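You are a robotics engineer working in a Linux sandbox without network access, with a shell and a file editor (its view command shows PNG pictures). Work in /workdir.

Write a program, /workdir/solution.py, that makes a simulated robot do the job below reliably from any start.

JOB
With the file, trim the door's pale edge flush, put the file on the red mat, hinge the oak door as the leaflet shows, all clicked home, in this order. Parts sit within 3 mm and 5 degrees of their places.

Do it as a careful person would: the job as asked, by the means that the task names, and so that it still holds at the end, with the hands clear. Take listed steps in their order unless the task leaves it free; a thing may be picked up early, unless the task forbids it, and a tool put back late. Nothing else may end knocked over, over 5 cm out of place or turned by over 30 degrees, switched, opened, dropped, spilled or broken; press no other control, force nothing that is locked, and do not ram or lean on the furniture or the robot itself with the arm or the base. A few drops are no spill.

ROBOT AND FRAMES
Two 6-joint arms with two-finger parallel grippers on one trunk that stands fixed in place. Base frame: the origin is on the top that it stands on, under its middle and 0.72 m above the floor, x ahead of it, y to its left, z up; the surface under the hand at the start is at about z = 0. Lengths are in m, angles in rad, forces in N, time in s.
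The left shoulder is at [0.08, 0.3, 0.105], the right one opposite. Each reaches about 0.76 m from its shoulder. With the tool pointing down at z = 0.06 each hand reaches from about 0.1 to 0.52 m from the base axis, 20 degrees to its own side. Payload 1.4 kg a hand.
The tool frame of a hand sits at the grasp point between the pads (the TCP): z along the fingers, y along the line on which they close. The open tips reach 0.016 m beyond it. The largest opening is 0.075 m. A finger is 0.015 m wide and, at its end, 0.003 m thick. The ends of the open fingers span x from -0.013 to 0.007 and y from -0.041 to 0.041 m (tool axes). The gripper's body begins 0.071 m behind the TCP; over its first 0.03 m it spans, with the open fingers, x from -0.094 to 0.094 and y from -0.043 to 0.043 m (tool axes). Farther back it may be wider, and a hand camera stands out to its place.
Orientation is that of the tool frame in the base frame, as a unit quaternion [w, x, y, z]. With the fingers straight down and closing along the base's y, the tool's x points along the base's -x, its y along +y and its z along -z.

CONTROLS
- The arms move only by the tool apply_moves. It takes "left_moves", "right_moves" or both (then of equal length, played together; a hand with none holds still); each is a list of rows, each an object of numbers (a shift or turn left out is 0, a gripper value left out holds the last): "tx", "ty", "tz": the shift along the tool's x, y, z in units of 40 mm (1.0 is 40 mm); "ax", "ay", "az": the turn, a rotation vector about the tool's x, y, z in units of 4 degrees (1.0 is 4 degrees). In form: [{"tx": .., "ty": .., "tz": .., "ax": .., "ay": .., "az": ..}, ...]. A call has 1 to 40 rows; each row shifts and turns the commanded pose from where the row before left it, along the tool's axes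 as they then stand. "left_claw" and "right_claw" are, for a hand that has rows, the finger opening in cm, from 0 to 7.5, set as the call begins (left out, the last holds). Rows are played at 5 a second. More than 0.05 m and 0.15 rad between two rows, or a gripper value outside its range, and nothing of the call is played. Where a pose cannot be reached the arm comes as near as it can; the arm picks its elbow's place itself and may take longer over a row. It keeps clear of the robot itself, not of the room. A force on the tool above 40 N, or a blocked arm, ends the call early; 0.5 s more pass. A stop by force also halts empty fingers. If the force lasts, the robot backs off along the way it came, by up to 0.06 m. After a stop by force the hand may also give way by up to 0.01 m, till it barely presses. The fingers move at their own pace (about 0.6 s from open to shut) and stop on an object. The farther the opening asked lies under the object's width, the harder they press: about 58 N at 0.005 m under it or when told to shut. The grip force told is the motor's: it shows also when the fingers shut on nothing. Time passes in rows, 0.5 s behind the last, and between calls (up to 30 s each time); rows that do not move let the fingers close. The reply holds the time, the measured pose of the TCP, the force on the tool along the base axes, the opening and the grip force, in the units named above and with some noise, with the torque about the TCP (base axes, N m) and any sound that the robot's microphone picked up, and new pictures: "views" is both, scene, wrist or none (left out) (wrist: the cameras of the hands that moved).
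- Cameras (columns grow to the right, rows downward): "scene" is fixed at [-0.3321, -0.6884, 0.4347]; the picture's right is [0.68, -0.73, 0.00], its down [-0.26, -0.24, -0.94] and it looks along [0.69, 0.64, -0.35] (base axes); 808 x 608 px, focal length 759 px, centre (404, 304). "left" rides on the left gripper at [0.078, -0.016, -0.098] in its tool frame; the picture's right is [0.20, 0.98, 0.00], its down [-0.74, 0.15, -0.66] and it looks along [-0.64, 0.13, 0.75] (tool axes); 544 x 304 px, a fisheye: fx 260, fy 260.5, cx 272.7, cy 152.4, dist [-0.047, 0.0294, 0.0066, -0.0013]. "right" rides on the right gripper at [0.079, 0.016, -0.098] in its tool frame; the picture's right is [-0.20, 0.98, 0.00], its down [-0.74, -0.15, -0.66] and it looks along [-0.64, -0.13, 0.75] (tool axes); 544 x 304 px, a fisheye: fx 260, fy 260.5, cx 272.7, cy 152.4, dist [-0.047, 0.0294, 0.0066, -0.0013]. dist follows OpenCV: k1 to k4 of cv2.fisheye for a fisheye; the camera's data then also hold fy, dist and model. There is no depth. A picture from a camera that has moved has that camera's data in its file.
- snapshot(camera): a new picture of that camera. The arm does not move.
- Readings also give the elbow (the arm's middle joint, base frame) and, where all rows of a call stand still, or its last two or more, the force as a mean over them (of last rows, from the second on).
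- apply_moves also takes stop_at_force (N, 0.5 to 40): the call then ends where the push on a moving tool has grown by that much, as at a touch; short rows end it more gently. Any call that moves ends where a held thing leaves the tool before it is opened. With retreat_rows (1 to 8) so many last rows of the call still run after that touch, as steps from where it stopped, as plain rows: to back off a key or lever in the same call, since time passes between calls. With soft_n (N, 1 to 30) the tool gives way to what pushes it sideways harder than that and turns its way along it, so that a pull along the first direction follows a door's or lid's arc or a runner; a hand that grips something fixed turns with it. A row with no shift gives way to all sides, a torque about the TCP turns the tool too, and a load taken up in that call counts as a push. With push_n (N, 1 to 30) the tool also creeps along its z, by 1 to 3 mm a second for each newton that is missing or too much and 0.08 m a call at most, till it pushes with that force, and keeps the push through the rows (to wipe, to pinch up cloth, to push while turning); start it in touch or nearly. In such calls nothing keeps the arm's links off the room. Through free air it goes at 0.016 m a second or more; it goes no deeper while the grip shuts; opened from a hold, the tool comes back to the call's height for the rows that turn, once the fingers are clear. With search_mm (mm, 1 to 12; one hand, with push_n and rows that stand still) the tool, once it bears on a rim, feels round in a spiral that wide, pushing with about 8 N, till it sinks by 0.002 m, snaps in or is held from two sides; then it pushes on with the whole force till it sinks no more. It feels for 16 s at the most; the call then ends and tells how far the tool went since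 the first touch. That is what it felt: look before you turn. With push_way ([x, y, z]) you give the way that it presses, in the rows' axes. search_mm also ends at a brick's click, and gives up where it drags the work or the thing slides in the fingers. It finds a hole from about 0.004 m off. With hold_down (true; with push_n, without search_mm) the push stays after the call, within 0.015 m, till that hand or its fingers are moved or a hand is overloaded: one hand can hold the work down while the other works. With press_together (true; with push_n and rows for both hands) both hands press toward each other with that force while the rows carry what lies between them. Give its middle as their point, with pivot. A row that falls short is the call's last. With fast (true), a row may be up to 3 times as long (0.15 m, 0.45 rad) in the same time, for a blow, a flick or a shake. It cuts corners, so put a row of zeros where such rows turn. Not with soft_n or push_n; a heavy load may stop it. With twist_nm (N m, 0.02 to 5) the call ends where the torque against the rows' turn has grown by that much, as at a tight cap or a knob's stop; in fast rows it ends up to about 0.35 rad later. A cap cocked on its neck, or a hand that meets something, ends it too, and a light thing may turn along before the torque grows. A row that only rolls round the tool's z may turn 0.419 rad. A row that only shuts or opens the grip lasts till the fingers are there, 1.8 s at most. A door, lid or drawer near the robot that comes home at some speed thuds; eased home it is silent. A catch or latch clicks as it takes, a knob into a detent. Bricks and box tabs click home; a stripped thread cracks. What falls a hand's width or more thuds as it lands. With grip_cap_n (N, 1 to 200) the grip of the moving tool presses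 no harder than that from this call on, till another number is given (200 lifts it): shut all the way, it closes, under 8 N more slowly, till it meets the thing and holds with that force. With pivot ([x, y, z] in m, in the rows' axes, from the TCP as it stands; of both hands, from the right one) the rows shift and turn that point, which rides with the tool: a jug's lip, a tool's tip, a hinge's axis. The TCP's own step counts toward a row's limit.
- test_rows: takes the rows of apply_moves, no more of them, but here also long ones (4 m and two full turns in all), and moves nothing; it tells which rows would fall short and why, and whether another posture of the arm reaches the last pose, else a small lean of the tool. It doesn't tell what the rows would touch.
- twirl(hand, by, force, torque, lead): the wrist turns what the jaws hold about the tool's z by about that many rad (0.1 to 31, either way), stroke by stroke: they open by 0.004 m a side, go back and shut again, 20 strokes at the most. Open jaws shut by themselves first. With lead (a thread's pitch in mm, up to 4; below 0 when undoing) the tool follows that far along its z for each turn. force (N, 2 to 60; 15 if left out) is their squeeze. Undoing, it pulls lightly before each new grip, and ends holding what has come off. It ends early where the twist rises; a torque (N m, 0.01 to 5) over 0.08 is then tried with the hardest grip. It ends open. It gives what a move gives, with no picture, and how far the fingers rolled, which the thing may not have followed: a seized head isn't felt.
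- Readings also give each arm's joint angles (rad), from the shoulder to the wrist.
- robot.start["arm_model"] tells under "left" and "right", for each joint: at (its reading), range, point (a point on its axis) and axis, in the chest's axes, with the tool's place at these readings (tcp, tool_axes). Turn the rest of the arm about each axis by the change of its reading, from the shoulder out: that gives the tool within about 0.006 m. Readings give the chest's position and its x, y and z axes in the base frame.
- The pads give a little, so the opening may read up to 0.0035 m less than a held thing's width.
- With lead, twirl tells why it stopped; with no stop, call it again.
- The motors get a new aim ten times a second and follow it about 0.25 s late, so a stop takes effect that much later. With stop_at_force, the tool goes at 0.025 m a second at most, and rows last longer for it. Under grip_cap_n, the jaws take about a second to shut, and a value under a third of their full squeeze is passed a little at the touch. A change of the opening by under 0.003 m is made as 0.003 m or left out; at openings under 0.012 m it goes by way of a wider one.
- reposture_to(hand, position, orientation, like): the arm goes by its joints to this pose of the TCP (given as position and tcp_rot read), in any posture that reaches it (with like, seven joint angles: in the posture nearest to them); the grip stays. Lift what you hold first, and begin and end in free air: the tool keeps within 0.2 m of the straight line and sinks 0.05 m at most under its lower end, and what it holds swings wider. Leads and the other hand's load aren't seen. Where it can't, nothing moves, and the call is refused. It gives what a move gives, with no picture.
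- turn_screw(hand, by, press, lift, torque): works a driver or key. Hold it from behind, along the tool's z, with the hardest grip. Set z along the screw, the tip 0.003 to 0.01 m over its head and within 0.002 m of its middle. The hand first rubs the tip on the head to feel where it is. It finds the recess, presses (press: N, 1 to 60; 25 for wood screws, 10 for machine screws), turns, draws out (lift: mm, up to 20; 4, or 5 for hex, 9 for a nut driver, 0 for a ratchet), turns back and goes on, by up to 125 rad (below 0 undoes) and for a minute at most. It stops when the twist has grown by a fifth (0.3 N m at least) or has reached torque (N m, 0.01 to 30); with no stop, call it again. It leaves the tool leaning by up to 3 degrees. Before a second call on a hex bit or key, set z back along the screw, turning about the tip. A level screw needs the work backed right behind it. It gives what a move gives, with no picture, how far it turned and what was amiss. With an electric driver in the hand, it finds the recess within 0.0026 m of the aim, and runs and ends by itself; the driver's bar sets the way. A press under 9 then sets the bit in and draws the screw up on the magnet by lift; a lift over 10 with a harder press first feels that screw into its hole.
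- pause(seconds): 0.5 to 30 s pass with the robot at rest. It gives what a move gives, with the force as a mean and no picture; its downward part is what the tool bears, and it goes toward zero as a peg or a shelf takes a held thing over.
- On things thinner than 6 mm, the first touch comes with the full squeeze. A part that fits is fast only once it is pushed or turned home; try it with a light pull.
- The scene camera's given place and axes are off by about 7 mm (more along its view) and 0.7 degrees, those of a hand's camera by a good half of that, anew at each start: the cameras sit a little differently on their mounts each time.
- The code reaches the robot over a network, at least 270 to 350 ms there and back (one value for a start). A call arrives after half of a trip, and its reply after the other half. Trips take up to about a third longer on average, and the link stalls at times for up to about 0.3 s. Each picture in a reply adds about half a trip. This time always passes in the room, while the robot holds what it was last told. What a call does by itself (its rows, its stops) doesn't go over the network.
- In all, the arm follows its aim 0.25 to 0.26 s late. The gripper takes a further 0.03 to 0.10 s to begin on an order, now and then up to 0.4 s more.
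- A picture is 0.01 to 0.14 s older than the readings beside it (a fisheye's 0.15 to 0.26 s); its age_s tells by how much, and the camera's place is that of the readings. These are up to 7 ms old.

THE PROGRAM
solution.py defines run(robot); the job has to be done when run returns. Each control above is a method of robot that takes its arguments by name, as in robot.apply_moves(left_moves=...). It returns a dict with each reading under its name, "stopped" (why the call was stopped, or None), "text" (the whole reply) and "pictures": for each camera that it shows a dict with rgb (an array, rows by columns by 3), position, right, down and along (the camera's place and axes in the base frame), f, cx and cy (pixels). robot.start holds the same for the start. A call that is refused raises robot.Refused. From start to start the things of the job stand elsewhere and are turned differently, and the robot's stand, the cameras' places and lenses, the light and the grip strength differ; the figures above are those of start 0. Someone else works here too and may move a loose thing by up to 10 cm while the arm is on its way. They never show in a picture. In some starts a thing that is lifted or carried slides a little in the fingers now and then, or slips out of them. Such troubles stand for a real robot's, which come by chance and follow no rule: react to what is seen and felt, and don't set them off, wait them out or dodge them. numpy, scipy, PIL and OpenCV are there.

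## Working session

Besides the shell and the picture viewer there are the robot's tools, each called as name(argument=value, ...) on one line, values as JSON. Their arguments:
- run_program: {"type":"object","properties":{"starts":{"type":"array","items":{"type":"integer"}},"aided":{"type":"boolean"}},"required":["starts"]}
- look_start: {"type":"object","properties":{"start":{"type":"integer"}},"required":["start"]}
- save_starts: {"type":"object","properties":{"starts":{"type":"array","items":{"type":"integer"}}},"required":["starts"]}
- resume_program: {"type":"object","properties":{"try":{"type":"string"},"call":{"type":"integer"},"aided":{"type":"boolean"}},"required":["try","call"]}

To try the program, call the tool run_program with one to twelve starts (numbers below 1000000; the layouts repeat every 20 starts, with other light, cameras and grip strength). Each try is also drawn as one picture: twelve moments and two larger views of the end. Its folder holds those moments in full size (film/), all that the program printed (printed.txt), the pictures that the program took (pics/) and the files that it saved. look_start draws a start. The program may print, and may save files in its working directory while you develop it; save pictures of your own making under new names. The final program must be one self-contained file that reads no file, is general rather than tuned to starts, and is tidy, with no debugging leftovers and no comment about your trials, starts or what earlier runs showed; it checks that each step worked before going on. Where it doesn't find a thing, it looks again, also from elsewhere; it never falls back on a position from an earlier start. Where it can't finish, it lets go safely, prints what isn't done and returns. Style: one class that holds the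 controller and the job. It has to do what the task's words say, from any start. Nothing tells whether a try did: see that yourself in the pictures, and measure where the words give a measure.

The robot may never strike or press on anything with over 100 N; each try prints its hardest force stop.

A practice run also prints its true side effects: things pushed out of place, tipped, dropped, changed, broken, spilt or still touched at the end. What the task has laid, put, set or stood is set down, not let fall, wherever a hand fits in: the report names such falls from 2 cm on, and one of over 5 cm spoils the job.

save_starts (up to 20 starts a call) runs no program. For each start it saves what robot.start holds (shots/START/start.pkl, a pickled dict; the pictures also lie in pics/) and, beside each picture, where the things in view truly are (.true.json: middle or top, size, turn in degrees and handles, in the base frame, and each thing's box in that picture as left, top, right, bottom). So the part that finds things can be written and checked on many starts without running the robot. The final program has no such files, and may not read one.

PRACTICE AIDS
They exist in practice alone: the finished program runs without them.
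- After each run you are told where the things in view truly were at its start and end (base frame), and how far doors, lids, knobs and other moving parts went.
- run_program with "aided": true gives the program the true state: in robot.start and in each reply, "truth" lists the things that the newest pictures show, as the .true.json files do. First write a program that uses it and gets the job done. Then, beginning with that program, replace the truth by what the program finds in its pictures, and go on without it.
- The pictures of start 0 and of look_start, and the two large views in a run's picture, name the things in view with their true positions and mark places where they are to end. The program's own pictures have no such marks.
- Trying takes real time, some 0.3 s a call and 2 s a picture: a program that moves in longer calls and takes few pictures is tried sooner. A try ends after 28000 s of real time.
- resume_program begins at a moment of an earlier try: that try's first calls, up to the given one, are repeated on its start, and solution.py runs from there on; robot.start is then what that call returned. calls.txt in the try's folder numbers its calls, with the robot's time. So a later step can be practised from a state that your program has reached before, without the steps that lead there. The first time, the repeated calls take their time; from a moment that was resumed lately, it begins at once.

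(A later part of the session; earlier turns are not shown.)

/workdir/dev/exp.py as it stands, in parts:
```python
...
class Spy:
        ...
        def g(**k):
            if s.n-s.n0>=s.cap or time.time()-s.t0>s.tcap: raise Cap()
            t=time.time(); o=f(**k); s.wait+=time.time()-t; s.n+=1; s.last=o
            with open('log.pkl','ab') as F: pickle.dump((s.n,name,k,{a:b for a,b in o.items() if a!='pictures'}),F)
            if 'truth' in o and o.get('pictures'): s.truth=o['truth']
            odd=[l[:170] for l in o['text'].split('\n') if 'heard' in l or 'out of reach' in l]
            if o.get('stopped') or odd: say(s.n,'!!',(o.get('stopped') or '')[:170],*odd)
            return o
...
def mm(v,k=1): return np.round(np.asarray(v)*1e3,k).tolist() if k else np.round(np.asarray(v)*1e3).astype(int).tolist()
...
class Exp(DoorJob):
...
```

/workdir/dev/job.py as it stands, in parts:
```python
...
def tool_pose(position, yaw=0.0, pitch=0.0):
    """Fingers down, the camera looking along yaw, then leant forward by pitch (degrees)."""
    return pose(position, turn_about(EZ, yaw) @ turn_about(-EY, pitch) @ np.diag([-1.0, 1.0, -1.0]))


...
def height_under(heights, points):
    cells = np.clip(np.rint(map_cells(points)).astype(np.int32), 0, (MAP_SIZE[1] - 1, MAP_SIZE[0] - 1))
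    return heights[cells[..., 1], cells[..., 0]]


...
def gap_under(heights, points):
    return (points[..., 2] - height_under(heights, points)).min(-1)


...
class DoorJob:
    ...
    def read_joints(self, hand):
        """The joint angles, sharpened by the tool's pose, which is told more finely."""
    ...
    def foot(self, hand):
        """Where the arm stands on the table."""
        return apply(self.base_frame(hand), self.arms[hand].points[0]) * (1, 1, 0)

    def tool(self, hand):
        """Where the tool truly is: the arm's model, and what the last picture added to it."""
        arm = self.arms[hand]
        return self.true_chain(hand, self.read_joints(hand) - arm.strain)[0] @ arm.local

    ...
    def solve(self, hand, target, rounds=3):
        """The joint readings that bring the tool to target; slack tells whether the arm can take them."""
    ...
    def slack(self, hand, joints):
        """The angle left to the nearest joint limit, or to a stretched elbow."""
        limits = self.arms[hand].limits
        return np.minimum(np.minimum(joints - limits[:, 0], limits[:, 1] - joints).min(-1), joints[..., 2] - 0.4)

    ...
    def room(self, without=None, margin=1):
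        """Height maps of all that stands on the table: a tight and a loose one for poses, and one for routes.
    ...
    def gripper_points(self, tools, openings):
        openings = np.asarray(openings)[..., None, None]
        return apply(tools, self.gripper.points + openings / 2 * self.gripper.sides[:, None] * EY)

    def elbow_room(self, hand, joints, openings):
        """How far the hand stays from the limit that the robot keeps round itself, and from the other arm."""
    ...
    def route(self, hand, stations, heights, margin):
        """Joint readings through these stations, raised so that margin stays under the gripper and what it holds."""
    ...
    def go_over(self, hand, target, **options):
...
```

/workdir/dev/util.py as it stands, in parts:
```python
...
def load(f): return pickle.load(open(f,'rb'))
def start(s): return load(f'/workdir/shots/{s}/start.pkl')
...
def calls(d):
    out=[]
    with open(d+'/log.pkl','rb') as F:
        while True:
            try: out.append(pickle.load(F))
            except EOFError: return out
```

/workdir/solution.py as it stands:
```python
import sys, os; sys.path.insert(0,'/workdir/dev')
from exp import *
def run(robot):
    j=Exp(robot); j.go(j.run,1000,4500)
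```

View /workdir/runs/036_start203/film.png

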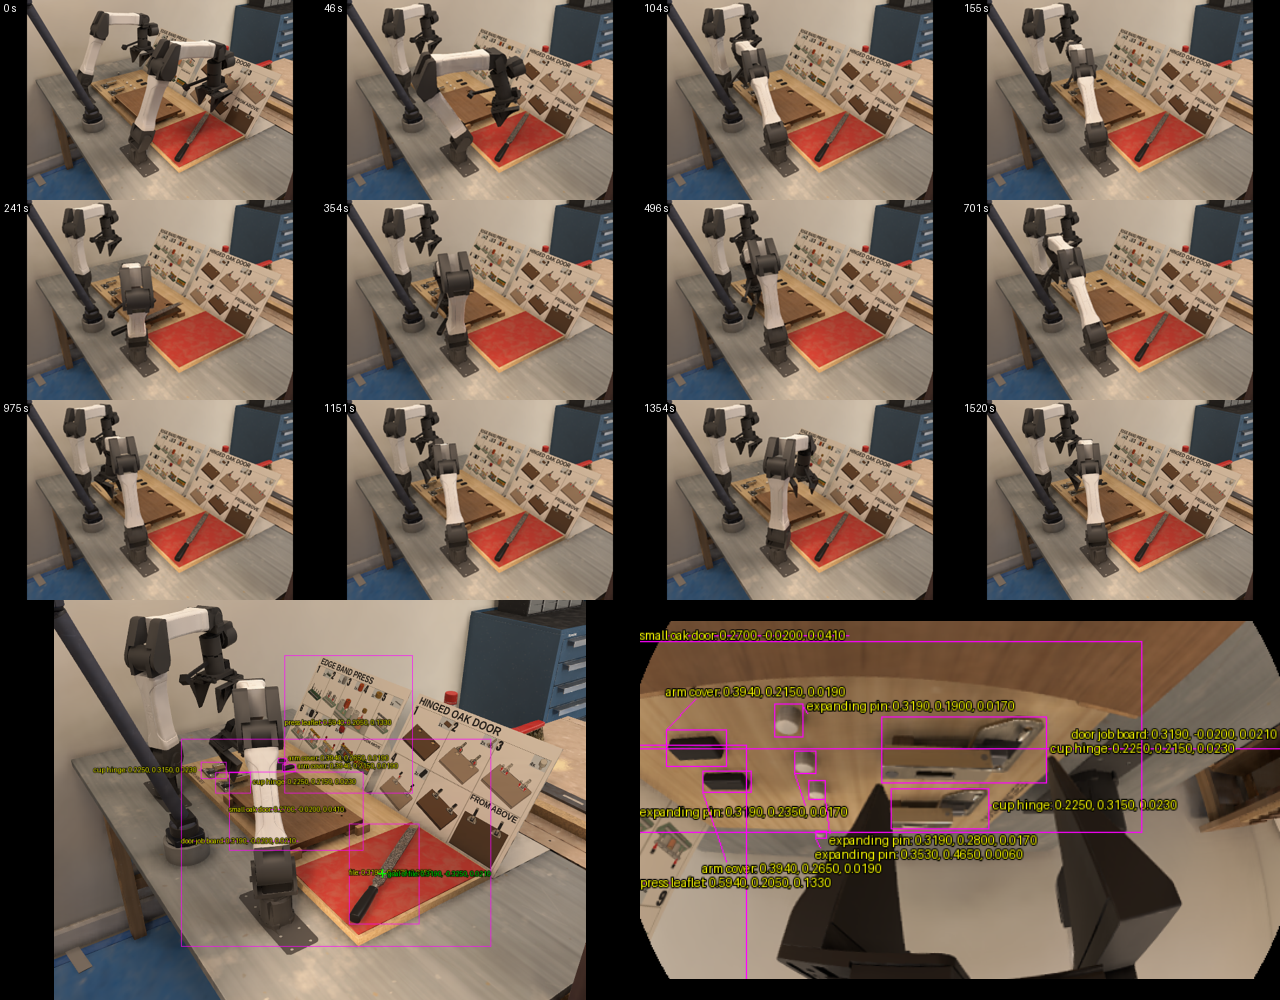

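```bash
cd /workdir/dev; cat t106.py | head -30; cat > t107.py <<'E'
from exp import *
import exp
exp.say=print
def ld(run,n):
    d='/workdir/runs/'+run; L={c[0]:c for c in calls(d)}
    class R: pass
    r=R(); r.start=dict(L[n][3]); r.Refused=Exception; r.start.setdefault('truth',[])
    import glob
    k=max(int(f.split('ck_p')[1][:-4]) for f in glob.glob(d+'/ck_p*.pkl') if int(f.split('ck_p')[1][:-4])<=max(n,min(int(g.split('ck_p')[1][:-4]) for g in glob.glob(d+'/ck_p*.pkl'))))
    j=Exp(r,resume=d+f'/ck_p{k}.pkl'); return j,L
if __name__=='__main__':
  j,L=ld('036_start203',132)
  for n in range(116,133):
    j.reading=L[n][3]; hand='right'; arm=j.arms[hand]; arm.local=np.eye(4)
    heights=j.room()[2]
    target=tool_pose(j.foot(hand) + (0.2, -0.12, 0.18), -20, 5)
    here, there = j.read_joints(hand), j.solve(hand, target)
    out=[]
    for margin in (.05,.025,.008):
        out.append(j.route(hand,(here,there),heights,margin) is not None)
    j.follow=lambda *a,**k:True
    print(n,[x for x in L[n][2] if 'moves' in x],here,mm(j.tool(hand)[:3,3],0),out,j.go_over(hand,target), 'room',j.elbow_room(hand,here,.075).round(3),'slack',j.slack(hand,here).round(2))
E
OMP_NUM_THREADS=1 python t107.py
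```

```text
from exp import *
import sys
os.chdir('/tmp/mock')
class T(Exp):
    def travel(s,*a,**k): return False
    def note(s,w,*a): print(w,a[0],ps(a[1]@pose(TIP)),tp(a[1]),'->',mm(a[2],0),'%.1f'%a[3])
def ld(run,n):
    d='/workdir/runs/'+run; C={c[0]:c for c in calls(d)}
    return T(Record(start=C[n][3],Refused=Exception),resume=f'{d}/ck_p{n}.pkl')
if __name__=='__main__':
  for run,n in (('034_start77',277),('034_start74',408)):
    j=ld(run,n); p=[p for p in j.known('cover') if not p.seated][0]; S=p.shape; print(ps(p.pose)); room=j.room(p)
    for h in HANDS:
        c=j.grip_costs(h,S,p.pose[None],room,9)[0][0]; print(h,[(i,round(c[i],1),S.grips.costs[i]) for i in np.flatnonzero(np.isfinite(c))][:8])
    print(j.best_plan(p,pose((CUP_X+SLOT_X,CUP_Y,DOOR_TOP+ARM_TOP))).cost); j.sweep(p)
116 ['right_moves'] [-0.33 -0.37  2.15  1.18  1.42 -0.46] [-89, -342, 119] [False, False, False] False room 0.036 slack 0.36
117 ['right_moves'] [ 1.3  -0.19  1.98  1.36  1.54  0.  ] [-232, -87, 130] [False, False, False] False room 0.069 slack 0.17
118 ['right_moves'] [ 1.41  0.43  1.34  1.16  1.54 -0.03] [-217, 128, 115] [False, False, False] False room 0.051 slack 0.37
119 ['right_moves'] [ 1.39  0.39  1.58  0.63  1.4  -0.22] [-213, 191, 92] [False, False, False] False room 0.027 slack 0.9
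120 ['right_moves'] [ 1.23  0.92  0.83  0.74  1.21 -0.39] [-118, 309, 75] [False, False, False] False room 0.014 slack 0.43
121 ['right_moves'] [ 1.19  0.87  0.9   0.67  1.56 -0.03] [-55, 292, 84] [False, False, False] False room 0.077 slack 0.5
122 ['right_moves'] [ 1.18  0.65  1.04  1.02  1.55 -0.03] [-90, 195, 114] [False, False, False] False room 0.081 slack 0.52
123 ['right_moves'] [ 0.88 -0.33  2.26  1.25  1.6   0.7 ] [-192, -136, 86] [False, False, False] False room 0.036 slack 0.29
124 ['right_moves'] [ 0.9  -0.5   2.28  1.24  1.32 -0.83] [-184, -144, 104] [False, False, False] False room 0.029 slack 0.29
125 ['right_moves'] [ 1.19  0.9   0.77  0.96  0.87 -0.8 ] [-146, 286, 99] [False, False, False] False room 0.019 slack 0.37
126 ['right_moves'] [ 1.19  0.9   0.82  0.93  0.86 -0.81] [-145, 284, 84] [False, False, False] False room 0.02 slack 0.42
127 ['right_moves'] [1.27 0.53 1.3  1.34 1.6  0.88] [-190, 105, 85] [False, False, False] False room 0.06 slack 0.2
128 ['right_moves'] [ 1.33  0.48  1.37  1.31  1.48 -0.8 ] [-173, 84, 86] [False, False, False] False room 0.076 slack 0.23
129 ['right_moves'] [ 1.37  0.43  1.62  0.55  1.34 -0.31] [-207, 198, 67] [False, False, False] False room 0.023 slack 0.99
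130 ['right_moves'] [ 1.31  0.83  0.93  1.15  1.15 -0.88] [-181, 229, 60] [False, False, False] False room 0.016 slack 0.39
131 ['right_moves'] [1.08 0.85 0.81 0.92 1.66 0.11] [1, 225, 98] [False, False, False] False room 0.146 slack 0.41
132 ['right_moves'] [1.64 0.56 1.24 1.31 1.82 1.13] [-304, 145, 85] [False, False, False] False room 0.026 slack 0.22
```

```bash
cd /workdir/dev; cat >> t107.py <<'E'
  print('foot',j.foot('right'),j.foot('left'),'board',ps(j.board)); print(there, j.slack(hand,there), j.elbow_room(hand,there,.075))
  T=target[None]; P=j.gripper_points(T,.075); print(gap_under(heights,P)); 
  print('errors',arm.errors.round(3))
  print([(p.shape.name,ps(p.pose)) for p in j.parts])
  print(P[0][np.argsort(P[0][:,2]-height_under(heights,P[0]))[:3]].round(3))
E
OMP_NUM_THREADS=1 python t107.py | tail -9
```

```text
132 ['right_moves'] [1.64 0.56 1.24 1.31 1.82 1.13] [-304, 145, 85] [False, False, False] False room 0.026 slack 0.22
foot [-0.28 -0.28  0.  ] [-0.26  0.32  0.  ] board [341, -22, 0] t0 h0
[-0.52 -0.03  1.64  1.54  1.53 -0.22] -0.005740536232907045 0.12352927239631606
[0.12]
errors [-0.   -0.    0.    0.   -0.01 -0.02 -0.09  0.03  0.05  0.    0.    0.01  0.04  0.01 -0.   -0.01 -0.   -0.01]
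[('file', '[-5, -300, 29] t2 h30'), ('hinge', '[-119, 235, 18] t0 h-0'), ('hinge', '[-119, 334, 19] t0 h0'), ('pin', '[2, 300, 18] t0 h-7'), ('pin', '[0, 255, 18] t0 h80'), ('pin', '[1, 210, 18] t0 h-64'), ('cover', '[76, 286, 18] t0 h-179'), ('cover', '[75, 235, 18] t0 h-179')]
[[-0.07 -0.36  0.16]
 [-0.07 -0.36  0.16]
 [-0.07 -0.36  0.16]]
```

```bash
cd /workdir; n=$(grep -n "PLAN cover" runs/036_start209/trace.txt | head -1 | cut -d: -f1); sed -n "$n,\$p" runs/036_start209/trace.txt | grep -v "   look" | cut -c1-170 | head -75
```

```text
227 PLAN cover [75, 285, 19] t0 h-0 c 1.9 left g16/0.5 y-0 p32 s0 -> [67, -85, 72] t0 h0 y-0 p32 s0 final
228 v72 hover cover [75, 284, 19] t0 h-0 share 0.48 err [-0.0, -0.5, 0.4] t0 y-90.0 moved [0.5, -0.5, 0.0, 0.0, -0.0, -0.2]
232  shut miss [-0.1, 0.1, 0.4, -0.3, -0.1, 0.2] w 0.0158
236    rub goal [2.0, 0.6] at [0.6, 0.6, -5.3] true [1, 1, -5] slack 0.0 lead [0.0, 0.0]
237    back [-1.35 -1.66 -0.42]
238 v74   shake drift [-0.6, -0.7, -0.6] seen [-0.3, -0.3, 0.8, -0.0, 0.2, -0.2] agree 0.98 err [-1.6, -0.3, -0.2] t0 y-90.0
240 !!  heard: snap
244 v76 examine cover [68, -86, 73] t0 h-1 share 0.45 err [-0.3, -1.3, 0.1] t0 y-90.0
244 PLAN cover [67, -85, 75] t0 h0 c 0.6 right g16/0.0 y-0 p12 s0 -> [67, -85, 72] t0 h0 y-0 p12 s0 final
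245 v77 hover cover [66, -86, 75] t0 h-0 share 0.36 err [-1.9, -0.8, 1.6] t0 y-90.0 moved [-0.6, -0.8, 0.0, 0.0, 0.0, -0.3]
249  shut miss [-0.1, -0.1, -0.0, -0.1, -0.0, -0.1] w 0.0158
250 v78   shake drift [-0.5, -0.6, -0.3] seen [-0.5, -1.1, 0.1, -0.0, 0.2, -0.4] agree 0.91 err [-1.8, -0.1, 1.7] t0 y-91.0
251    push 15 [-0.1, 0.0, -0.3] F [0.0, 0.5, 14.7]
252    push 18 [-0.0, -0.1, -0.4] F [-0.6, 1.0, 16.6]
253    push 20.5 [-0.4, -0.3, -0.3] F [-0.2, 0.1, 19.6]
255 v79   shake drift [-0.4, -1.6, 0.0] seen [-0.4, -1.0, -0.2, -0.1, 0.1, -0.3] agree 0.90 err [-1.7, 0.0, 1.5] t0 y-90.0
256    push 15 [-0.3, 0.2, 0.0] F [1.5, 0.6, 15.9]
257    push 18 [-0.3, 0.1, -0.2] F [0.0, 0.2, 17.2]
258    push 20.5 [-0.5, 0.1, -0.4] F [0.9, 1.5, 19.8]
267    tap [1.19 0.28 2.46]
268    push 15 [0.8, 0.1, -1.8] F [-0.5, 0.3, 13.1]
269    push 18 [0.6, 0.1, -1.8] F [1.3, 0.4, 17.0]
270    push 20.5 [0.6, 0.2, -2.0] F [-0.4, 0.8, 18.7]
277    tap [2.72 1.97 2.76]
278    push 15 [2.5, 1.8, -1.7] F [-0.7, -0.1, 13.0]
279    push 18 [2.3, 1.6, -1.8] F [0.1, 0.4, 16.1]
280    push 20.5 [2.5, 1.8, -1.9] F [-0.5, -0.2, 18.6]
284 v83 examine cover [68, -86, 73] t0 h-0 share 0.45 err [-0.4, -0.5, -0.2] t0 y-90.0
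284 PLAN cover [67, -85, 75] t0 h0 c 0.6 right g16/0.0 y-0 p12 s0 -> [67, -85, 72] t0 h0 y-0 p12 s0 final
285 v84 hover cover [66, -86, 75] t0 h-1 share 0.35 err [-2.3, 0.1, 1.6] t0 y-90.0 moved [-1.0, -0.9, 0.0, 0.0, 0.0, -0.6]
289  shut miss [0.5, -0.5, 0.3, 0.1, 0.0, -0.1] w 0.0158
290 v85   shake drift [-0.9, -1.2, -0.2] seen [-1.2, -0.7, 0.3, 0.1, 0.2, -0.4] agree 0.92 err [-2.5, -0.7, 1.9] t0 y-90.0
291    push 15 [-0.1, 0.0, -0.3] F [1.3, 0.6, 15.6]
292    push 18 [-0.2, 0.1, -0.3] F [0.6, -0.1, 16.9]
293    push 20.5 [-0.3, -0.1, -0.1] F [0.4, 0.6, 19.9]
295 v86   shake drift [-1.3, -0.3, -0.1] seen [-1.1, -0.7, -0.0, 0.2, 0.3, -0.2] agree 0.91 err [-2.4, -0.7, 1.7] t1 y-90.0
296    push 15 [0.1, -0.2, -0.1] F [-0.6, 0.3, 14.5]
297    push 18 [0.1, -0.4, -0.2] F [0.3, -0.2, 17.3]
298    push 20.5 [-0.2, -0.5, -0.0] F [-0.2, -0.4, 19.1]
306    tap [-0.68  0.57  2.51]
307    push 15 [-0.8, 0.5, -1.7] F [0.6, 0.6, 13.3]
308    push 18 [-0.6, 0.3, -1.8] F [-0.1, -0.2, 15.8]
309    push 20.5 [-0.7, 0.4, -1.9] F [0.9, 0.0, 20.6]
315    tap [1.48 1.73 2.47]
316    push 15 [1.5, 1.6, -2.0] F [0.3, -0.2, 12.8]
317    push 18 [1.4, 1.6, -2.1] F [0.2, -0.7, 17.1]
318    push 20.5 [1.3, 2.0, -2.3] F [0.5, -0.5, 18.3]
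322 v90 examine cover [68, -86, 73] t0 h0 share 0.46 err [-0.1, -0.9, -0.5] t1 y-90.0
322 PLAN cover [67, -85, 75] t0 h0 c 0.6 right g16/0.0 y-0 p12 s0 -> [67, -85, 72] t0 h0 y-0 p12 s0 final
323 v91 hover cover [66, -85, 75] t0 h0 share 0.35 err [-2.3, -0.2, 1.6] t1 y-90.0 moved [-1.0, -0.2, 0.0, 0.0, 0.0, 0.4]
325  shut miss [-0.2, 0.3, 0.1, 0.1, -0.1, 0.0] w 0.0158
326 v92   shake drift [-0.8, 0.1, -0.1] seen [-0.4, -0.2, 0.1, 0.1, 0.0, 0.0] agree 0.91 err [-1.7, -0.2, 1.7] t1 y-90.0
327    push 15 [-0.2, -0.1, -0.1] F [1.3, 1.1, 15.9]
328    push 18 [-0.3, -0.1, -0.2] F [1.0, 0.3, 18.1]
329    push 20.5 [-0.3, -0.1, -0.2] F [0.3, 0.1, 19.7]
331 v93   shake drift [-0.2, -0.6, -0.1] seen [-0.5, -0.1, 0.0, -0.0, -0.1, 0.0] agree 0.93 err [-1.8, -0.1, 1.8] t1 y-90.0
332    push 15 [-0.2, -0.1, 0.0] F [1.3, 0.0, 14.6]
333    push 18 [-0.1, -0.1, -0.2] F [0.6, 0.9, 17.9]
334    push 20.5 [-0.1, -0.0, -0.1] F [0.9, -0.5, 18.9]
342    tap [-0.38 -0.58  2.14]
343    push 15 [-0.3, -0.6, -2.0] F [-0.3, -0.9, 12.8]
344    push 18 [-0.3, -0.7, -2.2] F [-0.2, 0.2, 16.3]
345    push 20.5 [-0.4, -0.3, -2.2] F [-0.3, 0.3, 17.8]
351    tap [3.16 1.08 2.33]
352    push 15 [2.9, 1.2, -2.1] F [0.4, -0.5, 12.2]
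353    push 18 [2.7, 1.1, -2.3] F [-0.1, -0.7, 15.6]
354    push 20.5 [2.7, 1.2, -2.3] F [-0.7, -0.4, 18.3]
358 v97 examine cover [68, -86, 73] t0 h0 share 0.45 err [-0.2, -0.7, -0.4] t1 y-90.0
358 PLAN cover [67, -85, 75] t0 h0 c 0.6 right g16/0.0 y-0 p12 s0 -> [67, -85, 72] t0 h0 y-0 p12 s0 final
359 v98 hover cover [65, -85, 75] t0 h0 share 0.34 err [-2.8, -0.0, 1.6] t1 y-90.0 moved [-1.5, -0.0, 0.0, 0.0, 0.0, 0.2]
364  shut miss [-0.7, -0.4, 1.0, -0.1, 0.1, 0.3] w 0.0158
365 v99   shake drift [-1.6, -0.4, -0.4] seen [-1.6, -0.3, -0.2, -0.1, -0.0, 0.2] agree 0.92 err [-2.9, -0.3, 1.4] t1 y-90.0
366    push 15 [-0.2, -0.1, -0.3] F [1.0, 0.0, 15.1]
367    push 18 [-0.1, -0.3, -0.6] F [1.2, 1.3, 17.4]
368    push 20.5 [-0.3, -0.3, -0.6] F [0.6, 2.3, 21.8]
```

```bash
cd /workdir; for s in 215 237; do echo "### $s"; n=$(grep -n "PLAN pin" runs/036_start$s/trace.txt | head -1 | cut -d: -f1); sed -n "$n,\$p" runs/036_start$s/trace.txt | grep "PLAN\|SWEEP\|!!\|examine\|hover" | grep -v "False share\|share -0\|share 0.0" | cut -c1-180 | head -48; done
```

```text
### 215
211 PLAN pin [1, 254, 18] t0 h8 c 1.0 left g13/0.4 y-7 p20 s0 -> [18, -109, 53] t0 h-60 y-60 p20 s0 final
212 v107 hover pin [0, 254, 18] t0 h-7 share 0.30 err [0.2, -0.9, -0.5] t0 y-90.0 moved [-0.3, -0.1, 0.0, 0.0, 0.0, 0.0]
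228 !!  heard: snap
232 PLAN pin [0, 210, 17] t0 h12 c 0.9 left g13/0.4 y-18 p16 s0 -> [18, -61, 53] t0 h-45 y-45 p16 s0 final
233 v113 hover pin [0, 209, 17] t0 h-18 share 0.25 err [0.2, -1.1, -0.8] t0 y-90.0 moved [-0.2, -0.8, 0.0, 0.0, 0.0, 0.0]
246 !! stopped in row 4 (left hand): the force on the tool passed its limit at 40 N (the readings are from after the stop); the commanded pose is now the measured one heard: snap
250 PLAN pin [-64, 487, 7] t90 h-74 c 5.4 left g13/0.0 y106 p6 s0 -> [-90, 0, 57] t90 h-90 y-45 p6 s0 stage
251 v117 hover pin [-63, 486, 7] t90 h-74 share 0.31 err [0.3, -0.5, 0.9] t91 y-164.0 moved [0.1, -0.3, 0.0, -0.0, -0.0, 0.0]
265 v120 examine pin [-90, 2, 57] t90 h137 share 0.53 err [-0.2, -0.8, 0.6] t91 y46.0
265 PLAN pin [-90, 2, 57] t90 h137 c 3.0 left g13/0.4 y-43 p50 s-0 -> [18, 61, 53] t0 h-135 y-135 p-40 s0 final
268 v123 examine pin [-90, 2, 57] t90 h136 share 0.53 err [-0.1, -0.9, 0.6] t91 y46.0
268 PLAN pin [-90, 2, 57] t90 h136 c 3.0 left g13/0.4 y-44 p50 s-0 -> [18, 61, 53] t0 h-135 y-135 p-40 s0 final
286 v129 examine pin [18, 62, 59] t0 h-27 share 0.28 err [0.4, 0.8, -0.6] t2 y-17.0
286 PLAN pin [18, 61, 59] t0 h-60 c 0.4 left g13/0.0 y-60 p8 s0 -> [18, 61, 53] t0 h-60 y-60 p8 s0 final
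287 v130 hover pin [18, 62, 59] t0 h-60 share 0.21 err [0.2, 1.1, -0.6] t2 y-17.0 moved [0.2, 1.1, 0.0, 0.0, 0.0, 0.0]
295 !!  heard: snap
### 237
211 PLAN pin [0, 344, 18] t0 h62 c 2.1 left g13/0.4 y-13 p32 s0 -> [18, -109, 53] t0 h-60 y-60 p32 s0 final
212 v101 hover pin [0, 344, 18] t0 h-13 share 0.28 err [0.3, -0.5, -0.3] t0 y-90.0 moved [0.1, 0.3, 0.0, 0.0, 0.0, 0.0]
231 v106 examine pin [18, -109, 58] t0 h23 share 0.25 err [0.1, -0.1, -0.8] t0 y-137.0
231 PLAN pin [18, -109, 58] t0 h30 c 0.3 right g13/0.0 y30 p8 s0 -> [18, -109, 53] t0 h30 y30 p8 s0 final
232 v107 hover pin [18, -109, 58] t0 h30 share 0.35 err [-0.3, -0.3, -0.8] t0 y-137.0 moved [-0.3, -0.3, 0.0, 0.0, 0.0, 0.0]
240 !!  heard: snap
244 PLAN pin [0, 299, 17] t0 h-131 c 1.8 left g13/0.4 y-11 p28 s-0 -> [18, -61, 53] t0 h-60 y-60 p28 s0 final
246 v109 hover pin [0, 299, 17] t0 h-11 share 0.41 err [0.2, -0.6, -0.9] t0 y-90.0 moved [0.2, 0.4, 0.0, 0.0, 0.0, 0.0]
257 !!  heard: snap
261 PLAN pin [-297, 251, 5] t90 h180 c 13.1 left g15/4.8 y-32 p-28 s0 -> [-45, 385, 24] t90 h60 y73 p-28 s-0 stage
262 !!  left hand out of reach, approached as far as the arm can: row 26 (row 26: the arm would meet the robot's body; short by 0.034 m and 0.0 rad)
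262 PLAN pin [-297, 251, 5] t90 h-0 c 13.3 left g15/4.8 y-148 p-32 s0 -> [-125, 285, 24] t90 h-0 y77 p-32 s0 stage
262 PLAN pin [-297, 251, 5] t90 h180 c 13.9 left g15/5.5 y-50 p-20 s0 -> [-45, 385, 24] t90 h60 y55 p-20 s0 stage
263 !!  left hand out of reach, approached as far as the arm can: row 5 (row 5: the arm would meet the robot's body; short by 0.003 m and 0.0 rad)
263 PLAN pin [-297, 251, 5] t90 h-0 c 17.8 left g15/5.5 y-51 p-11 s10 -> [-45, 385, 24] t90 h45 y40 p0 s0 stage
263 SWEEP left [-312, 263, 6] y-160 p-35 s0 by [48, -27, 0] 7.0
266 v114 examine pin [-297, 251, 2] t90 h177 share 0.27 err [1.3, -1.0, -5.2] t91 y-92.0
266 PLAN pin [-297, 251, 2] t90 h177 c inf left g13/0.0 y177 p-90 s0 -> [-125, 285, 27] t180 h150 y-30 p0 s-0 stage
269 v116 examine pin [-297, 251, 1] t90 h-1 share 0.26 err [1.2, -0.8, -5.6] t91 y-92.0
269 PLAN pin [-297, 251, 1] t90 h-1 c inf left g13/0.0 y179 p-90 s0 -> [-125, 285, 27] t180 h150 y-30 p0 s-0 stage
279 v124 examine pin [0, 254, 18] t0 h119 share 0.36 err [-0.2, -0.7, -0.6] t0 y-90.0
280 v125 examine pin [-297, 252, 6] t90 h-0 share 0.39 err [0.6, -0.1, -1.0] t91 y-92.0
280 PLAN pin [0, 254, 18] t0 h119 c 0.8 left g13/0.4 y-16 p12 s0 -> [18, 61, 53] t0 h-60 y-60 p12 s0 final
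281 v126 hover pin [0, 254, 18] t0 h-16 share 0.33 err [-0.3, -0.6, -0.6] t0 y-90.0 moved [-0.1, 0.0, 0.0, 0.0, 0.0, 0.0]
299 !!  heard: snap
303 PLAN pin [-297, 252, 6] t90 h-0 c 17.3 left g15/5.5 y-51 p-31 s10 -> [-45, 385, 24] t90 h60 y55 p-20 s0 stage
304 !!  left hand out of reach, approached as far as the arm can: row 21 (row 21: the arm would meet the robot's body; short by 0.023 m and 0.0 rad)
304 PLAN pin [-297, 252, 6] t90 h90 c 19.1 left g15/4.8 y-32 p-32 s-0 -> [-45, 385, 24] t90 h60 y73 p-32 s-0 stage
305 !!  left hand out of reach, approached as far as the arm can: row 17 (row 17: the arm would meet the robot's body; short by 0.005 m and 0.0 rad)
305 PLAN pin [-297, 252, 6] t90 h180 c 19.9 left g15/5.5 y-51 p-15 s10 -> [-45, 385, 24] t90 h45 y40 p-4 s0 stage
306 !!  left hand out of reach, approached as far as the arm can: row 9 (row 9: the arm would meet the robot's body; short by 0.022 m and 0.0 rad)
306 PLAN pin [-297, 252, 6] t90 h90 c 19.9 left g15/5.5 y-51 p-28 s-10 -> [50, 385, 24] t90 h105 y100 p-40 s-0 stage
306 SWEEP left [-285, 271, 7] y-60 p-35 s0 by [-39, -39, 0] 6.8
307 !!  left hand out of reach, approached as far as the arm can: row 8 (row 8: the arm would meet the robot's body; short by 0.004 m and 0.0 rad)
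308 !!  left hand out of reach, approached as far as the arm can: row 1 (row 1: joint 4 at its end (1 is at the shoulder); short by 0.004 m and 0.0 rad)
311 !!  right hand out of reach, approached as far as the arm can: row 19 (row 19: the arm would meet the robot's body; short by 0.014 m and 0.035 rad)
313 !!  right hand out of reach, approached as far as the arm can: row 6 (row 6: the arm would meet the robot's body; short by 0.004 m and 0.035 rad)
```

```bash
cd /workdir/dev; grep -l "test_rows" *.py | tr '\n' ' '; echo; grep -l "BALLS\|balls" t*.py | tr '\n' ' '; echo; cat > t108.py <<'E'
from util import *
import glob,sys
for d in sorted(glob.glob('/workdir/runs/03[0-9]_*')):
    try: C=calls(d)
    except Exception: continue
    if '035_' in d: continue
    last={}
    prev=None
    for n,name,k,o in C:
        T=[t for t in o.get('truth') or [] if any(w in t['name'] for w in('pin','cover','hinge','file')) and 'leaflet' not in t['name'] and 'goal' not in t['name']]
        if n==1 and T: print(T[0].keys()) if d.endswith('203') else 0
        for t in T:
            key=t.get('id') or t.get('body')
    break
print(C[20][3]['truth'][:3])
E
python t108.py | cut -c1-900
```

```text
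  File "/workdir/dev/t108.py", line 15, in <module>
    print(C[20][3]['truth'][:3])
          ~^^^^
IndexError: list index out of range
```

```bash
cd /workdir/dev; ls | tr '\n' ' ' | cut -c1-1500; echo; grep -il "test_rows" /workdir/dev/* /workdir/dev/*/* /workdir/runs/*/solution.py 2>/dev/null | head; grep -l "test_rows" /workdir/runs/*/calls.txt 2>/dev/null | head -20; python - <<'E'
from util import *
C=calls('/workdir/runs/036_start237'); print(C[20][3]['truth'][:2])
for n,name,k,o in C:
    if n in(262,263,304,305,306,307,308,309,310,311,312,313,314):
        h=[x for x in k if x.endswith('_moves')][0][:-6]
        print(n,h,len(k[h+'_moves']),o[h+'_position'],o[h+'_joint angles'],o[h+'_grip_width'],[l[-110:] for l in o['text'].split('\n') if 'reach' in l])
print(start(17)['arm_model']['left']['range'])
E
```

```text
D.pkl __pycache__ aims.pkl band.py best_frames.pkl build.sh cal.pkl cam.py ctl.py cv.py dims.py drag.py ds.py e1.py e10.py e11.py e12.py e13.py e14.py e15.py e2.py e20.py e21.py e3.py e32.py e33.py e34.py e35.py e36.py e4.py exp.py fits.pkl fitv.py full.py h.txt job.py job_old.py kin.py lay.py loads.pkl loose.pkl mock.py mont.py ov.py plot.py probe_rows.pkl probes30.pkl rep.py rnd0.pkl sph.npy sph_own.npy sph_pole.npy split.py src src_027 src_028 src_029 src_031 src_032a src_034 src_036 sub.py sv.py t1.py t10.py t100.py t101.py t102.py t103.py t104.py t105.py t106.py t107.py t108.py t11.py t12.py t13.py t14.py t15.py t16.py t17.py t18.py t19.py t2.py t20.py t21.py t22.py t23.py t24.py t25.py t26.py t27.py t28.py t29.py t3.py t30.py t31.py t32.py t33.py t34.py t4.py t40.py t41.py t42.py t43.py t5.py t50.py t51.py t52.py t53.py t54.py t55.py t56.py t57.py t6.py t60.py t61.py t62.py t63.py t64.py t65.py t66.py t67.py t68.py t7.py t70.py t71.py t72.py t73.py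 t74.py t75.py t8.py t80.py t81.py t82.py t83.py t84.py t85.py t86.py t9.py t90.py t91.py t92.py t93.py t94.py t95.py t96.py t97.py t98.py t99.py trk0.py tv.py util.py views.pkl 

/workdir/runs/024_start26/solution.py
/workdir/runs/025_start26/solution.py
/workdir/runs/026_start26/solution.py
/workdir/runs/026_start46/solution.py
/workdir/runs/030_start120/solution.py
/workdir/runs/030_start121/solution.py
/workdir/runs/030_start122/solution.py
/workdir/runs/030_start123/solution.py
/workdir/runs/030_start124/solution.py
/workdir/runs/030_start125/solution.py
/workdir/runs/024_start26/calls.txt
/workdir/runs/025_start26/calls.txt
/workdir/runs/026_start26/calls.txt
/workdir/runs/026_start46/calls.txt
/workdir/runs/030_start120/calls.txt
/workdir/runs/030_start121/calls.txt
/workdir/runs/030_start122/calls.txt
/workdir/runs/030_start123/calls.txt
/workdir/runs/030_start124/calls.txt
/workdir/runs/030_start125/calls.txt
/workdir/runs/030_start126/calls.txt
/workdir/runs/030_start127/calls.txt
/workdir/runs/030_start128/calls.txt
/workdir/runs/030_start129/calls.txt
/workdir/runs/030_start130/calls.txt
/workdir/runs/030_start131/calls.txt
[{'name': 'file', 'centre': [0.369, -0.375, 0.028], 'size': [0.377, 0.025, 0.022], 'yaw': 30.0, 'tilt': 1, 'foot_top_z': [0.013, 0.044]}, {'name': 'small oak door', 'centre': [0.319, -0.07, 0.041], 'size': [0.3, 0.2, 0.018], 'yaw': -90.0, 'tilt': 0, 'foot_top_z': [0.032, 0.05]}]
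262 left 28 [0.0796, 0.1758, 0.0755] [1.026, -0.026, 0.0, 2.222, 1.358, 1.391, 0.421] 0.0224 ["ched as far as the arm can: row 26 (row 26: the arm would meet the robot's body; short by 0.034 m and 0.0 rad)"]
263 left 8 [0.0767, 0.1721, 0.0736] [1.22, -0.099, 0.0, 2.222, 1.307, 1.487, 0.328] 0.0224 ["oached as far as the arm can: row 5 (row 5: the arm would meet the robot's body; short by 0.003 m and 0.0 rad)"]
304 left 23 [0.0724, 0.1705, 0.0703] [1.283, 0.148, 0.0, 2.119, 1.415, 1.529, 0.415] 0.0251 ["ched as far as the arm can: row 21 (row 21: the arm would meet the robot's body; short by 0.023 m and 0.0 rad)"]
305 left 20 [0.0789, 0.1777, 0.0762] [1.007, 0.042, 0.0, 2.203, 1.389, 1.37, 0.387] 0.0251 ["ched as far as the arm can: row 17 (row 17: the arm would meet the robot's body; short by 0.005 m and 0.0 rad)"]
306 left 11 [0.0698, 0.1692, 0.0725] [1.384, -0.11, 0.0, 2.217, 1.311, 1.613, 0.518] 0.0251 ["oached as far as the arm can: row 9 (row 9: the arm would meet the robot's body; short by 0.022 m and 0.0 rad)"]
307 left 11 [0.0888, 0.1888, 0.0759] [1.194, 0.141, 0.0, 2.14, 1.442, 1.518, 0.126] 0.0059 ["oached as far as the arm can: row 8 (row 8: the arm would meet the robot's body; short by 0.004 m and 0.0 rad)"]
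308 left 10 [0.0893, 0.1887, 0.0966] [1.192, 0.099, 0.0, 2.091, 1.524, 1.52, 0.126] 0.0749 [' as far as the arm can: row 1 (row 1: joint 4 at its end (1 is at the shoulder); short by 0.004 m and 0.0 rad)']
309 left 29 [0.2669, 0.4279, 0.1801] [-0.517, -0.03, 0.0, 1.621, 1.433, 1.583, -0.155] 0.0749 []
310 right 40 [0.4976, -0.1065, 0.1494] [0.642, 0.473, 0.0, 1.323, 0.887, 2.482, 1.1] 0.0746 []
311 right 23 [0.0272, 0.1766, 0.1487] [1.866, 0.461, 0.0, 1.347, 0.859, 2.48, 1.082] 0.0746 ["ed as far as the arm can: row 19 (row 19: the arm would meet the robot's body; short by 0.014 m and 0.035 rad)"]
312 right 11 [-0.0079, 0.1662, 0.1424] [1.808, 0.557, 0.0, 1.073, 1.159, 2.054, 1.044] 0.0746 []
313 right 12 [0.0022, 0.1776, 0.1007] [1.861, 0.527, 0.0, 1.354, 0.852, 2.295, 1.077] 0.0746 ["ched as far as the arm can: row 6 (row 6: the arm would meet the robot's body; short by 0.004 m and 0.035 rad)"]
314 left 5 [0.2663, 0.4272, 0.1781] [-0.51, -0.031, 0.0, 1.632, 1.429, 1.592, -0.152] 0.0749 []
[[-2.58309, 3.01942], [-1.53589, 2.05949], [0.0, 0.0], [0.03491, 3.05433], [-1.53589, 1.53589], [0.03491, 3.10669], [-2.05949, 2.05949]]
```

```bash
cd /workdir/dev; cat ../runs/030_start120/solution.py | cut -c1-240; grep -l "probes30\|sph" t*.py e*.py | tr '\n' ' '; echo; grep -m3 -A3 "test_rows" ../runs/030_start120/calls.txt | cut -c1-400
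```

```text
import sys,re,time; sys.path.insert(0,'/workdir/dev')
from exp import *
def run(robot):
    j=Exp(robot); R=np.random.default_rng(int(j.num)); out=[]; k=j.num%12
    h='left' if k<9 else 'right'; other=HANDS[h=='left']; arm=j.arms[h]; sg=1 if h=='left' else -1
    claw=(.02,.045,.075)[k%3]
    j.move(other,tool_pose(j.foot(other)+(.2,-sg*.12,.18),-sg*20,5),rest=2); j.move(h,tool_pose(j.foot(h)+(.25,0,.14),0,5),rest=4,claw=claw)
    t0=time.time()
    while time.time()-t0<330:
        z=R.uniform(.012,.05) if R.random()<.6 else R.uniform(.05,.16); p=R.uniform(-50,50); s=R.uniform(-35,35)*(R.random()<.5)
        mode='own' if k<8 else 'pole' if k in(8,9) else 'other'
        if mode=='own': c=arm.points[0]*(1,1,0); b=R.uniform(-95,70)*sg; r=.25
        elif mode=='pole': c=np.zeros(3); b=R.uniform(-40,50)*sg; r=.28
        else: c=arm.points[0]*(1,-1,0); b=R.uniform(-100,10); r=.27
        u=turn_about(EZ,float(b))@EX; T0=tool_pose(c+u*r+z*EZ,R.uniform(-180,180),p)@pose(rotation=turn_about(EX,s))
        L=shifted(T0,np.outer(np.arange(33)*.007,-u)); q=j.unchain(arm,L); ok=j.slack(h,q)>.03
        if not ok[:8].all(): continue
        n=33 if ok.all() else ok.argmin(); L=L[:n]
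        A=j.chain(arm,np.linspace(arm.aim,q[0],7)[:-1])[0]; P=np.concatenate([A,L])
        t=twist_between(np.eye(4),inverse(P[:-1])@P[1:]); rows=[dict(zip(("tx","ty","tz","ax","ay","az"),row)) for row in (t/ROW_UNITS).round(5).tolist()]
        try: text=robot.test_rows(**{h+'_moves':rows})['text']
        except robot.Refused as e: text='refused '+str(e)
        out.append((h,mode,claw,P,text))
    pickle.dump((out,j.arms,j.reading),open('probes.pkl','wb')); print(len(out))
t28.py t61.py t62.py t65.py t66.py t67.py t68.py t70.py 
3 6.2 s test_rows
4 6.6 s test_rows
5 6.9 s test_rows
6 7.2 s test_rows
7 7.6 s test_rows
8 8.0 s test_rows
```

```bash
cd /workdir/dev; for f in t65.py t66.py t68.py t70.py; do echo "## $f"; cut -c1-260 $f; done; python - <<'E'
from util import *
import collections,re
out,arms,rd=load('/workdir/runs/030_start120/probes.pkl'); print(len(out))
for o in out[:4]: print(o[4][:700]); print('--')
E
```

```text
## t65.py
from t62 import *
T,claw=data('own'); T=shifted(T,np.array([-.06,-.3,0])); R=np.random.default_rng(0)
def obst(P,o):
    a=length(P-np.clip(P[...,2:],o[0],o[1])*EZ-o[2]*EX)
    b=length(np.maximum(np.abs(P-(o[3],0,0))-np.abs(o[4:7]),0))+o[7]
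    return a,b
def pts(S,F,T,claw):
    P=[apply(T,S[:,:3])]+[apply(T,(F[:,:3]+claw[:,None,None]/2*EY)*(1,s,1)) for s in (1,-1)]
    return np.concatenate(P,1),np.r_[S[:,3],F[:,3],F[:,3]]
S=np.array([[.1,-.016,-.11,.065],[.06,-.016,-.11,.065],[-.075,0,-.09,.075],[-.045,0,-.13,.09],[-.045,0,-.19,.09],[-.01,0,-.09,.08],[-.045,.02,-.09,.08],[-.045,-.02,-.09,.08]])
F=np.array([[0,0,.01,.06],[-.01,.005,-.02,.065],[-.045,.01,-.05,.07],[-.08,.01,-.07,.06],[0,.01,-.06,.06]])
o=np.array([0,.085,0,0,.02,.07,.002,.03]); n=S.size
def f(x,k=False):
    P,r=pts(x[8:8+n].reshape(-1,4),x[8+n:].reshape(-1,4),T,claw); a,b=obst(P,x[:8]); d=np.concatenate([a-r,b-r],1)
    return d.argmin(1) if k else d.min(1)
x0=x=np.r_[o,S.ravel(),F.ravel()]
for it in range(3): x=least_squares(lambda y:np.r_[f(y),.1*(y-x0)],x,loss='soft_l1',f_scale=.002,max_nfev=30).x
r=f(x); k=f(x,True); print('o',mm(x[:8]),'res',mm(np.percentile(r,[.5,2,10,50,90,98,99.5]))); N=len(S)+2*len(F)
A=np.vstack([x[8:8+n].reshape(-1,4)]+[x[8+n:].reshape(-1,4)]*2)
for i,s in enumerate(A): print(mm(s,0),(k==i).sum(),(k==i+N).sum(),mm(r[k%N==i].std()) if (k%N==i).any() else '')
np.save('sph.npy',x)
## t66.py
from exp import *
from scipy.optimize import least_squares
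D,arms=load('probes30.pkl'); M=np.diag([1,-1,1,1.])
L=[r for r in D if r.hit and 'body' in r.why and len(r.line)>1]
T=np.array([r.T if r.h=='left' else M@r.T@M for r in L]); claw=np.array([r.claw for r in L]); mode=np.array([r.mode for r in L])
def pts(S,F,T,claw):
    P=[apply(T,S[:,:3])]+[apply(T,(F[:,:3]+claw[:,None,None]/2*EY)*(1,s,1)) for s in (1,-1)]
    return np.concatenate(P,1),np.r_[S[:,3],F[:,3],F[:,3]]
def obst(P,o):
    Q=np.stack([P[...,0]-.06,np.abs(P[...,1])-.3,P[...,2]],-1)
    box=lambda Q,c,h:length(np.maximum(np.abs(Q-c)-np.abs(h),0))
    a=box(Q,(o[0],0,0),o[1:4])
    b=box(Q,(o[4],0,0),o[5:8])+o[8]
    c=np.hypot(P[...,0]-o[9],P[...,1])+o[10]
    d=np.hypot(np.maximum(np.hypot(Q[...,0],Q[...,1])-o[11],0),np.maximum(Q[...,2]-o[12],0))+o[13]
    return a,b,c,d
S=np.array([[.09,-.024,-.065,.04],[.09,-.018,-.11,.05],[-.05,0,-.13,.07],[-.047,0,-.17,.07],[-.032,0,-.081,.08],[-.0,.043,-.076,.045],[-.0,-.043,-.076,.045],[-.08,.04,-.076,.045],[-.08,-.04,-.076,.045]])
F=np.array([[0,0,.01,.04],[0,.01,-.03,.045],[-.038,0,-.057,.06],[-.085,.02,-.061,.045],[0,.02,-.058,.045]])
o=np.array([0,.02,.02,.12,.003,.02,.09,.02,.01,0,0,.025,.11,0]); n=S.size; m=len(o)
def f(x,k=False,T=T,claw=claw):
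    P,r=pts(x[m:m+n].reshape(-1,4),x[m+n:].reshape(-1,4),T,claw); d=np.concatenate([a-r for a in obst(P,x[:m])],1)
    return d.argmin(1) if k else d.min(1)
if __name__=='__main__':
  x0=x=np.r_[o,S.ravel(),F.ravel()]
  for it in range(3): x=least_squares(lambda y:np.r_[f(y,False,T[it%2::2],claw[it%2::2]),.07*(y-x0)],x,loss='soft_l1',f_scale=.002,max_nfev=20).x
  r=f(x); k=f(x,True); print('o',mm(x[:m])); N=len(S)+2*len(F)
  for md in set(mode): print(md,mm(np.percentile(r[mode==md],[.5,2,10,50,90,98,99.5])))
  A=np.vstack([x[m:m+n].reshape(-1,4)]+[x[m+n:].reshape(-1,4)]*2)
  for i,s in enumerate(A): print(mm(s,0),[int((k==i+N*c).sum()) for c in range(4)],mm(r[k%N==i].std()) if (k%N==i).any() else '')
  np.save('sph.npy',x)
## t68.py
from t66 import T,claw,mode,pts,arms
from exp import *
from scipy.optimize import least_squares
B=np.array([[.06,.3,.1,0],[.06,.365,.035,-.0],[.06,.235,.035,0],[.06,.3,.03,-.03],[0,0,.035,0],[-.0,0,.12,-.02],[-.0,0,.2,-.02],[0,0,.28,-.02],[0,0,.36,-.02]])
S=np.array([[.094,-.022,-.069,.063],[.092,-.018,-.109,.076],[-.045,0,-.13,.09],[-.052,0,-.157,.098],[-.045,0,-.22,.098],[-.031,0,-.082,.109],[.004,.045,-.071,.065],[-.0,-.043,-.076,.066],[-.08,.04,-.076,.07],[-.08,-.04,-.076,.07]])
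F=np.array([[-0.003,-.004,.004,.077],[0.002,.01,-.028,.072],[-.039,-.01,-.058,.103],[-.086,.016,-.059,.075],[0,.02,-.058,.073]])
n=S.size; m=B.size
def model(x,T,claw):
    P,r=pts(x[m:m+n].reshape(-1,4),x[m+n:].reshape(-1,4),T,claw); b=x[:m].reshape(-1,4); P[...,1]=np.abs(P[...,1])
    d=np.sqrt(np.maximum((P*P).sum(-1)[:,None]-2*np.einsum('bk,npk->nbp',b[:,:3],P)+(b[:,:3]**2).sum(1)[:,None],0))-r-b[:,3:]
    return d.reshape(len(T),-1),P
def fj(x,T,claw):
    d,P=model(x,T,claw); k=d.argmin(1); N=P.shape[1]; ib,ip=k//N,k%N; a=np.arange(len(T)); b=x[:m].reshape(-1,4)
    Pt,_=pts(x[m:m+n].reshape(-1,4),x[m+n:].reshape(-1,4),T,claw); u=unit(P[a,ip]-b[ib,:3]); J=np.zeros((len(T),len(x)))
    for c in range(3): J[a,ib*4+c]=-u[:,c]
    J[a,ib*4+3]=-1; u[:,1]*=np.sign(Pt[a,ip,1]); g=np.einsum('nij,ni->nj',T[:,:3,:3],u); ns,nf=len(S),len(F)
    g[:,1]*=np.where(ip>=ns+nf,-1,1); ip=np.where(ip>=ns+nf,ip-nf,ip)
    for c in range(3): J[a,m+ip*4+c]=g[:,c]
    J[a,m+ip*4+3]=-1
    return d[a,k],J,ib,ip
if __name__=='__main__':
  x0=np.r_[B.ravel(),S.ravel(),F.ravel()]; best=(9e9,x0); R=np.random.default_rng(0)
  for trial in range(14):
    x=best[1].copy()
    if trial:
        r,J,ib,ip=fj(x,T,claw); x+=R.normal(size=len(x))*.004
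        for i in range(len(S)+len(F)):
            if (ip==i).sum()<25: o=R.choice(np.flatnonzero(np.bincount(ip,abs(r),len(S)+len(F))>.3)); x[m+4*i:m+4*i+4]=x[m+4*o:m+4*o+4]+np.r_[R.normal(size=3)*.015,-.008]
    for it in range(30):
        r,J,ib,ip=fj(x,T,claw); w=1/(1+(r/.003)**2)**.5; A=J.T@(J*w[:,None])+np.eye(len(x))*2; x=x-np.linalg.solve(A,J.T@(w*r))*.8
    e=np.abs(r).mean()
    if e<best[0]: best=(e,x.copy())
  x=best[1]; r,J,ib,ip=fj(x,T,claw); np.save('sph.npy',x)
  for md in set(mode): print(md,mm(np.percentile(r[mode==md],[.5,2,10,50,90,98,99.5])))
  for i,s in enumerate(x[:m].reshape(-1,4)): print('B',mm(s,0),(ib==i).sum(),mm(r[ib==i].std()) if (ib==i).any() else '')
  for i,s in enumerate(x[m:].reshape(-1,4)): print('SF'[i>=len(S)],mm(s,0),(ip==i).sum(),mm(r[ip==i].std()) if (ip==i).any() else '')
## t70.py
from exp import *
D,arms=load('probes30.pkl')
j=offline(0)
L=[r for r in D if r.hit and 'body' in r.why and len(r.line)>1]
for h in HANDS:
    R=[r for r in L if r.h==h]
    T=np.array([r.T for r in R]); c=np.array([r.claw for r in R])
    q=j.unchain(j.arms[h],T); f=j.elbow_room(h,q,c)
    print(h,len(R),mm(np.percentile(f,[.5,2,10,50,90,98,99.5])))
842
left hand would fall short: row 32, 33, 34, 35, 36, 37, 38 (row 32: the arm would meet the robot's body; short by 0.004 m and 0.0 rad; no clear posture reaches the last pose from here)
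--
left hand would fall short: row 22, 23, 24, 25, 26, 27, 28, 29, 30 (row 22: the arm would meet the robot's body; short by 0.005 m and 0.0 rad; no clear posture reaches the last pose from here)
--
left hand would fall short: row 27, 28, 29, 30, 31, 32, 33, 34, 35, 36, 37, 38 (row 27: the arm would meet the robot's body; short by 0.007 m and 0.0 rad; no clear posture reaches the last pose from here)
--
left hand would fall short: row 24, 25, 26, 27, 28 (row 24: the arm would meet the robot's body; short by 0.009 m and 0.0 rad; no clear posture reaches the last pose from here; it does with the tool turned by [0.401, 0.07, 0.332] rad about the base axes)
--
```

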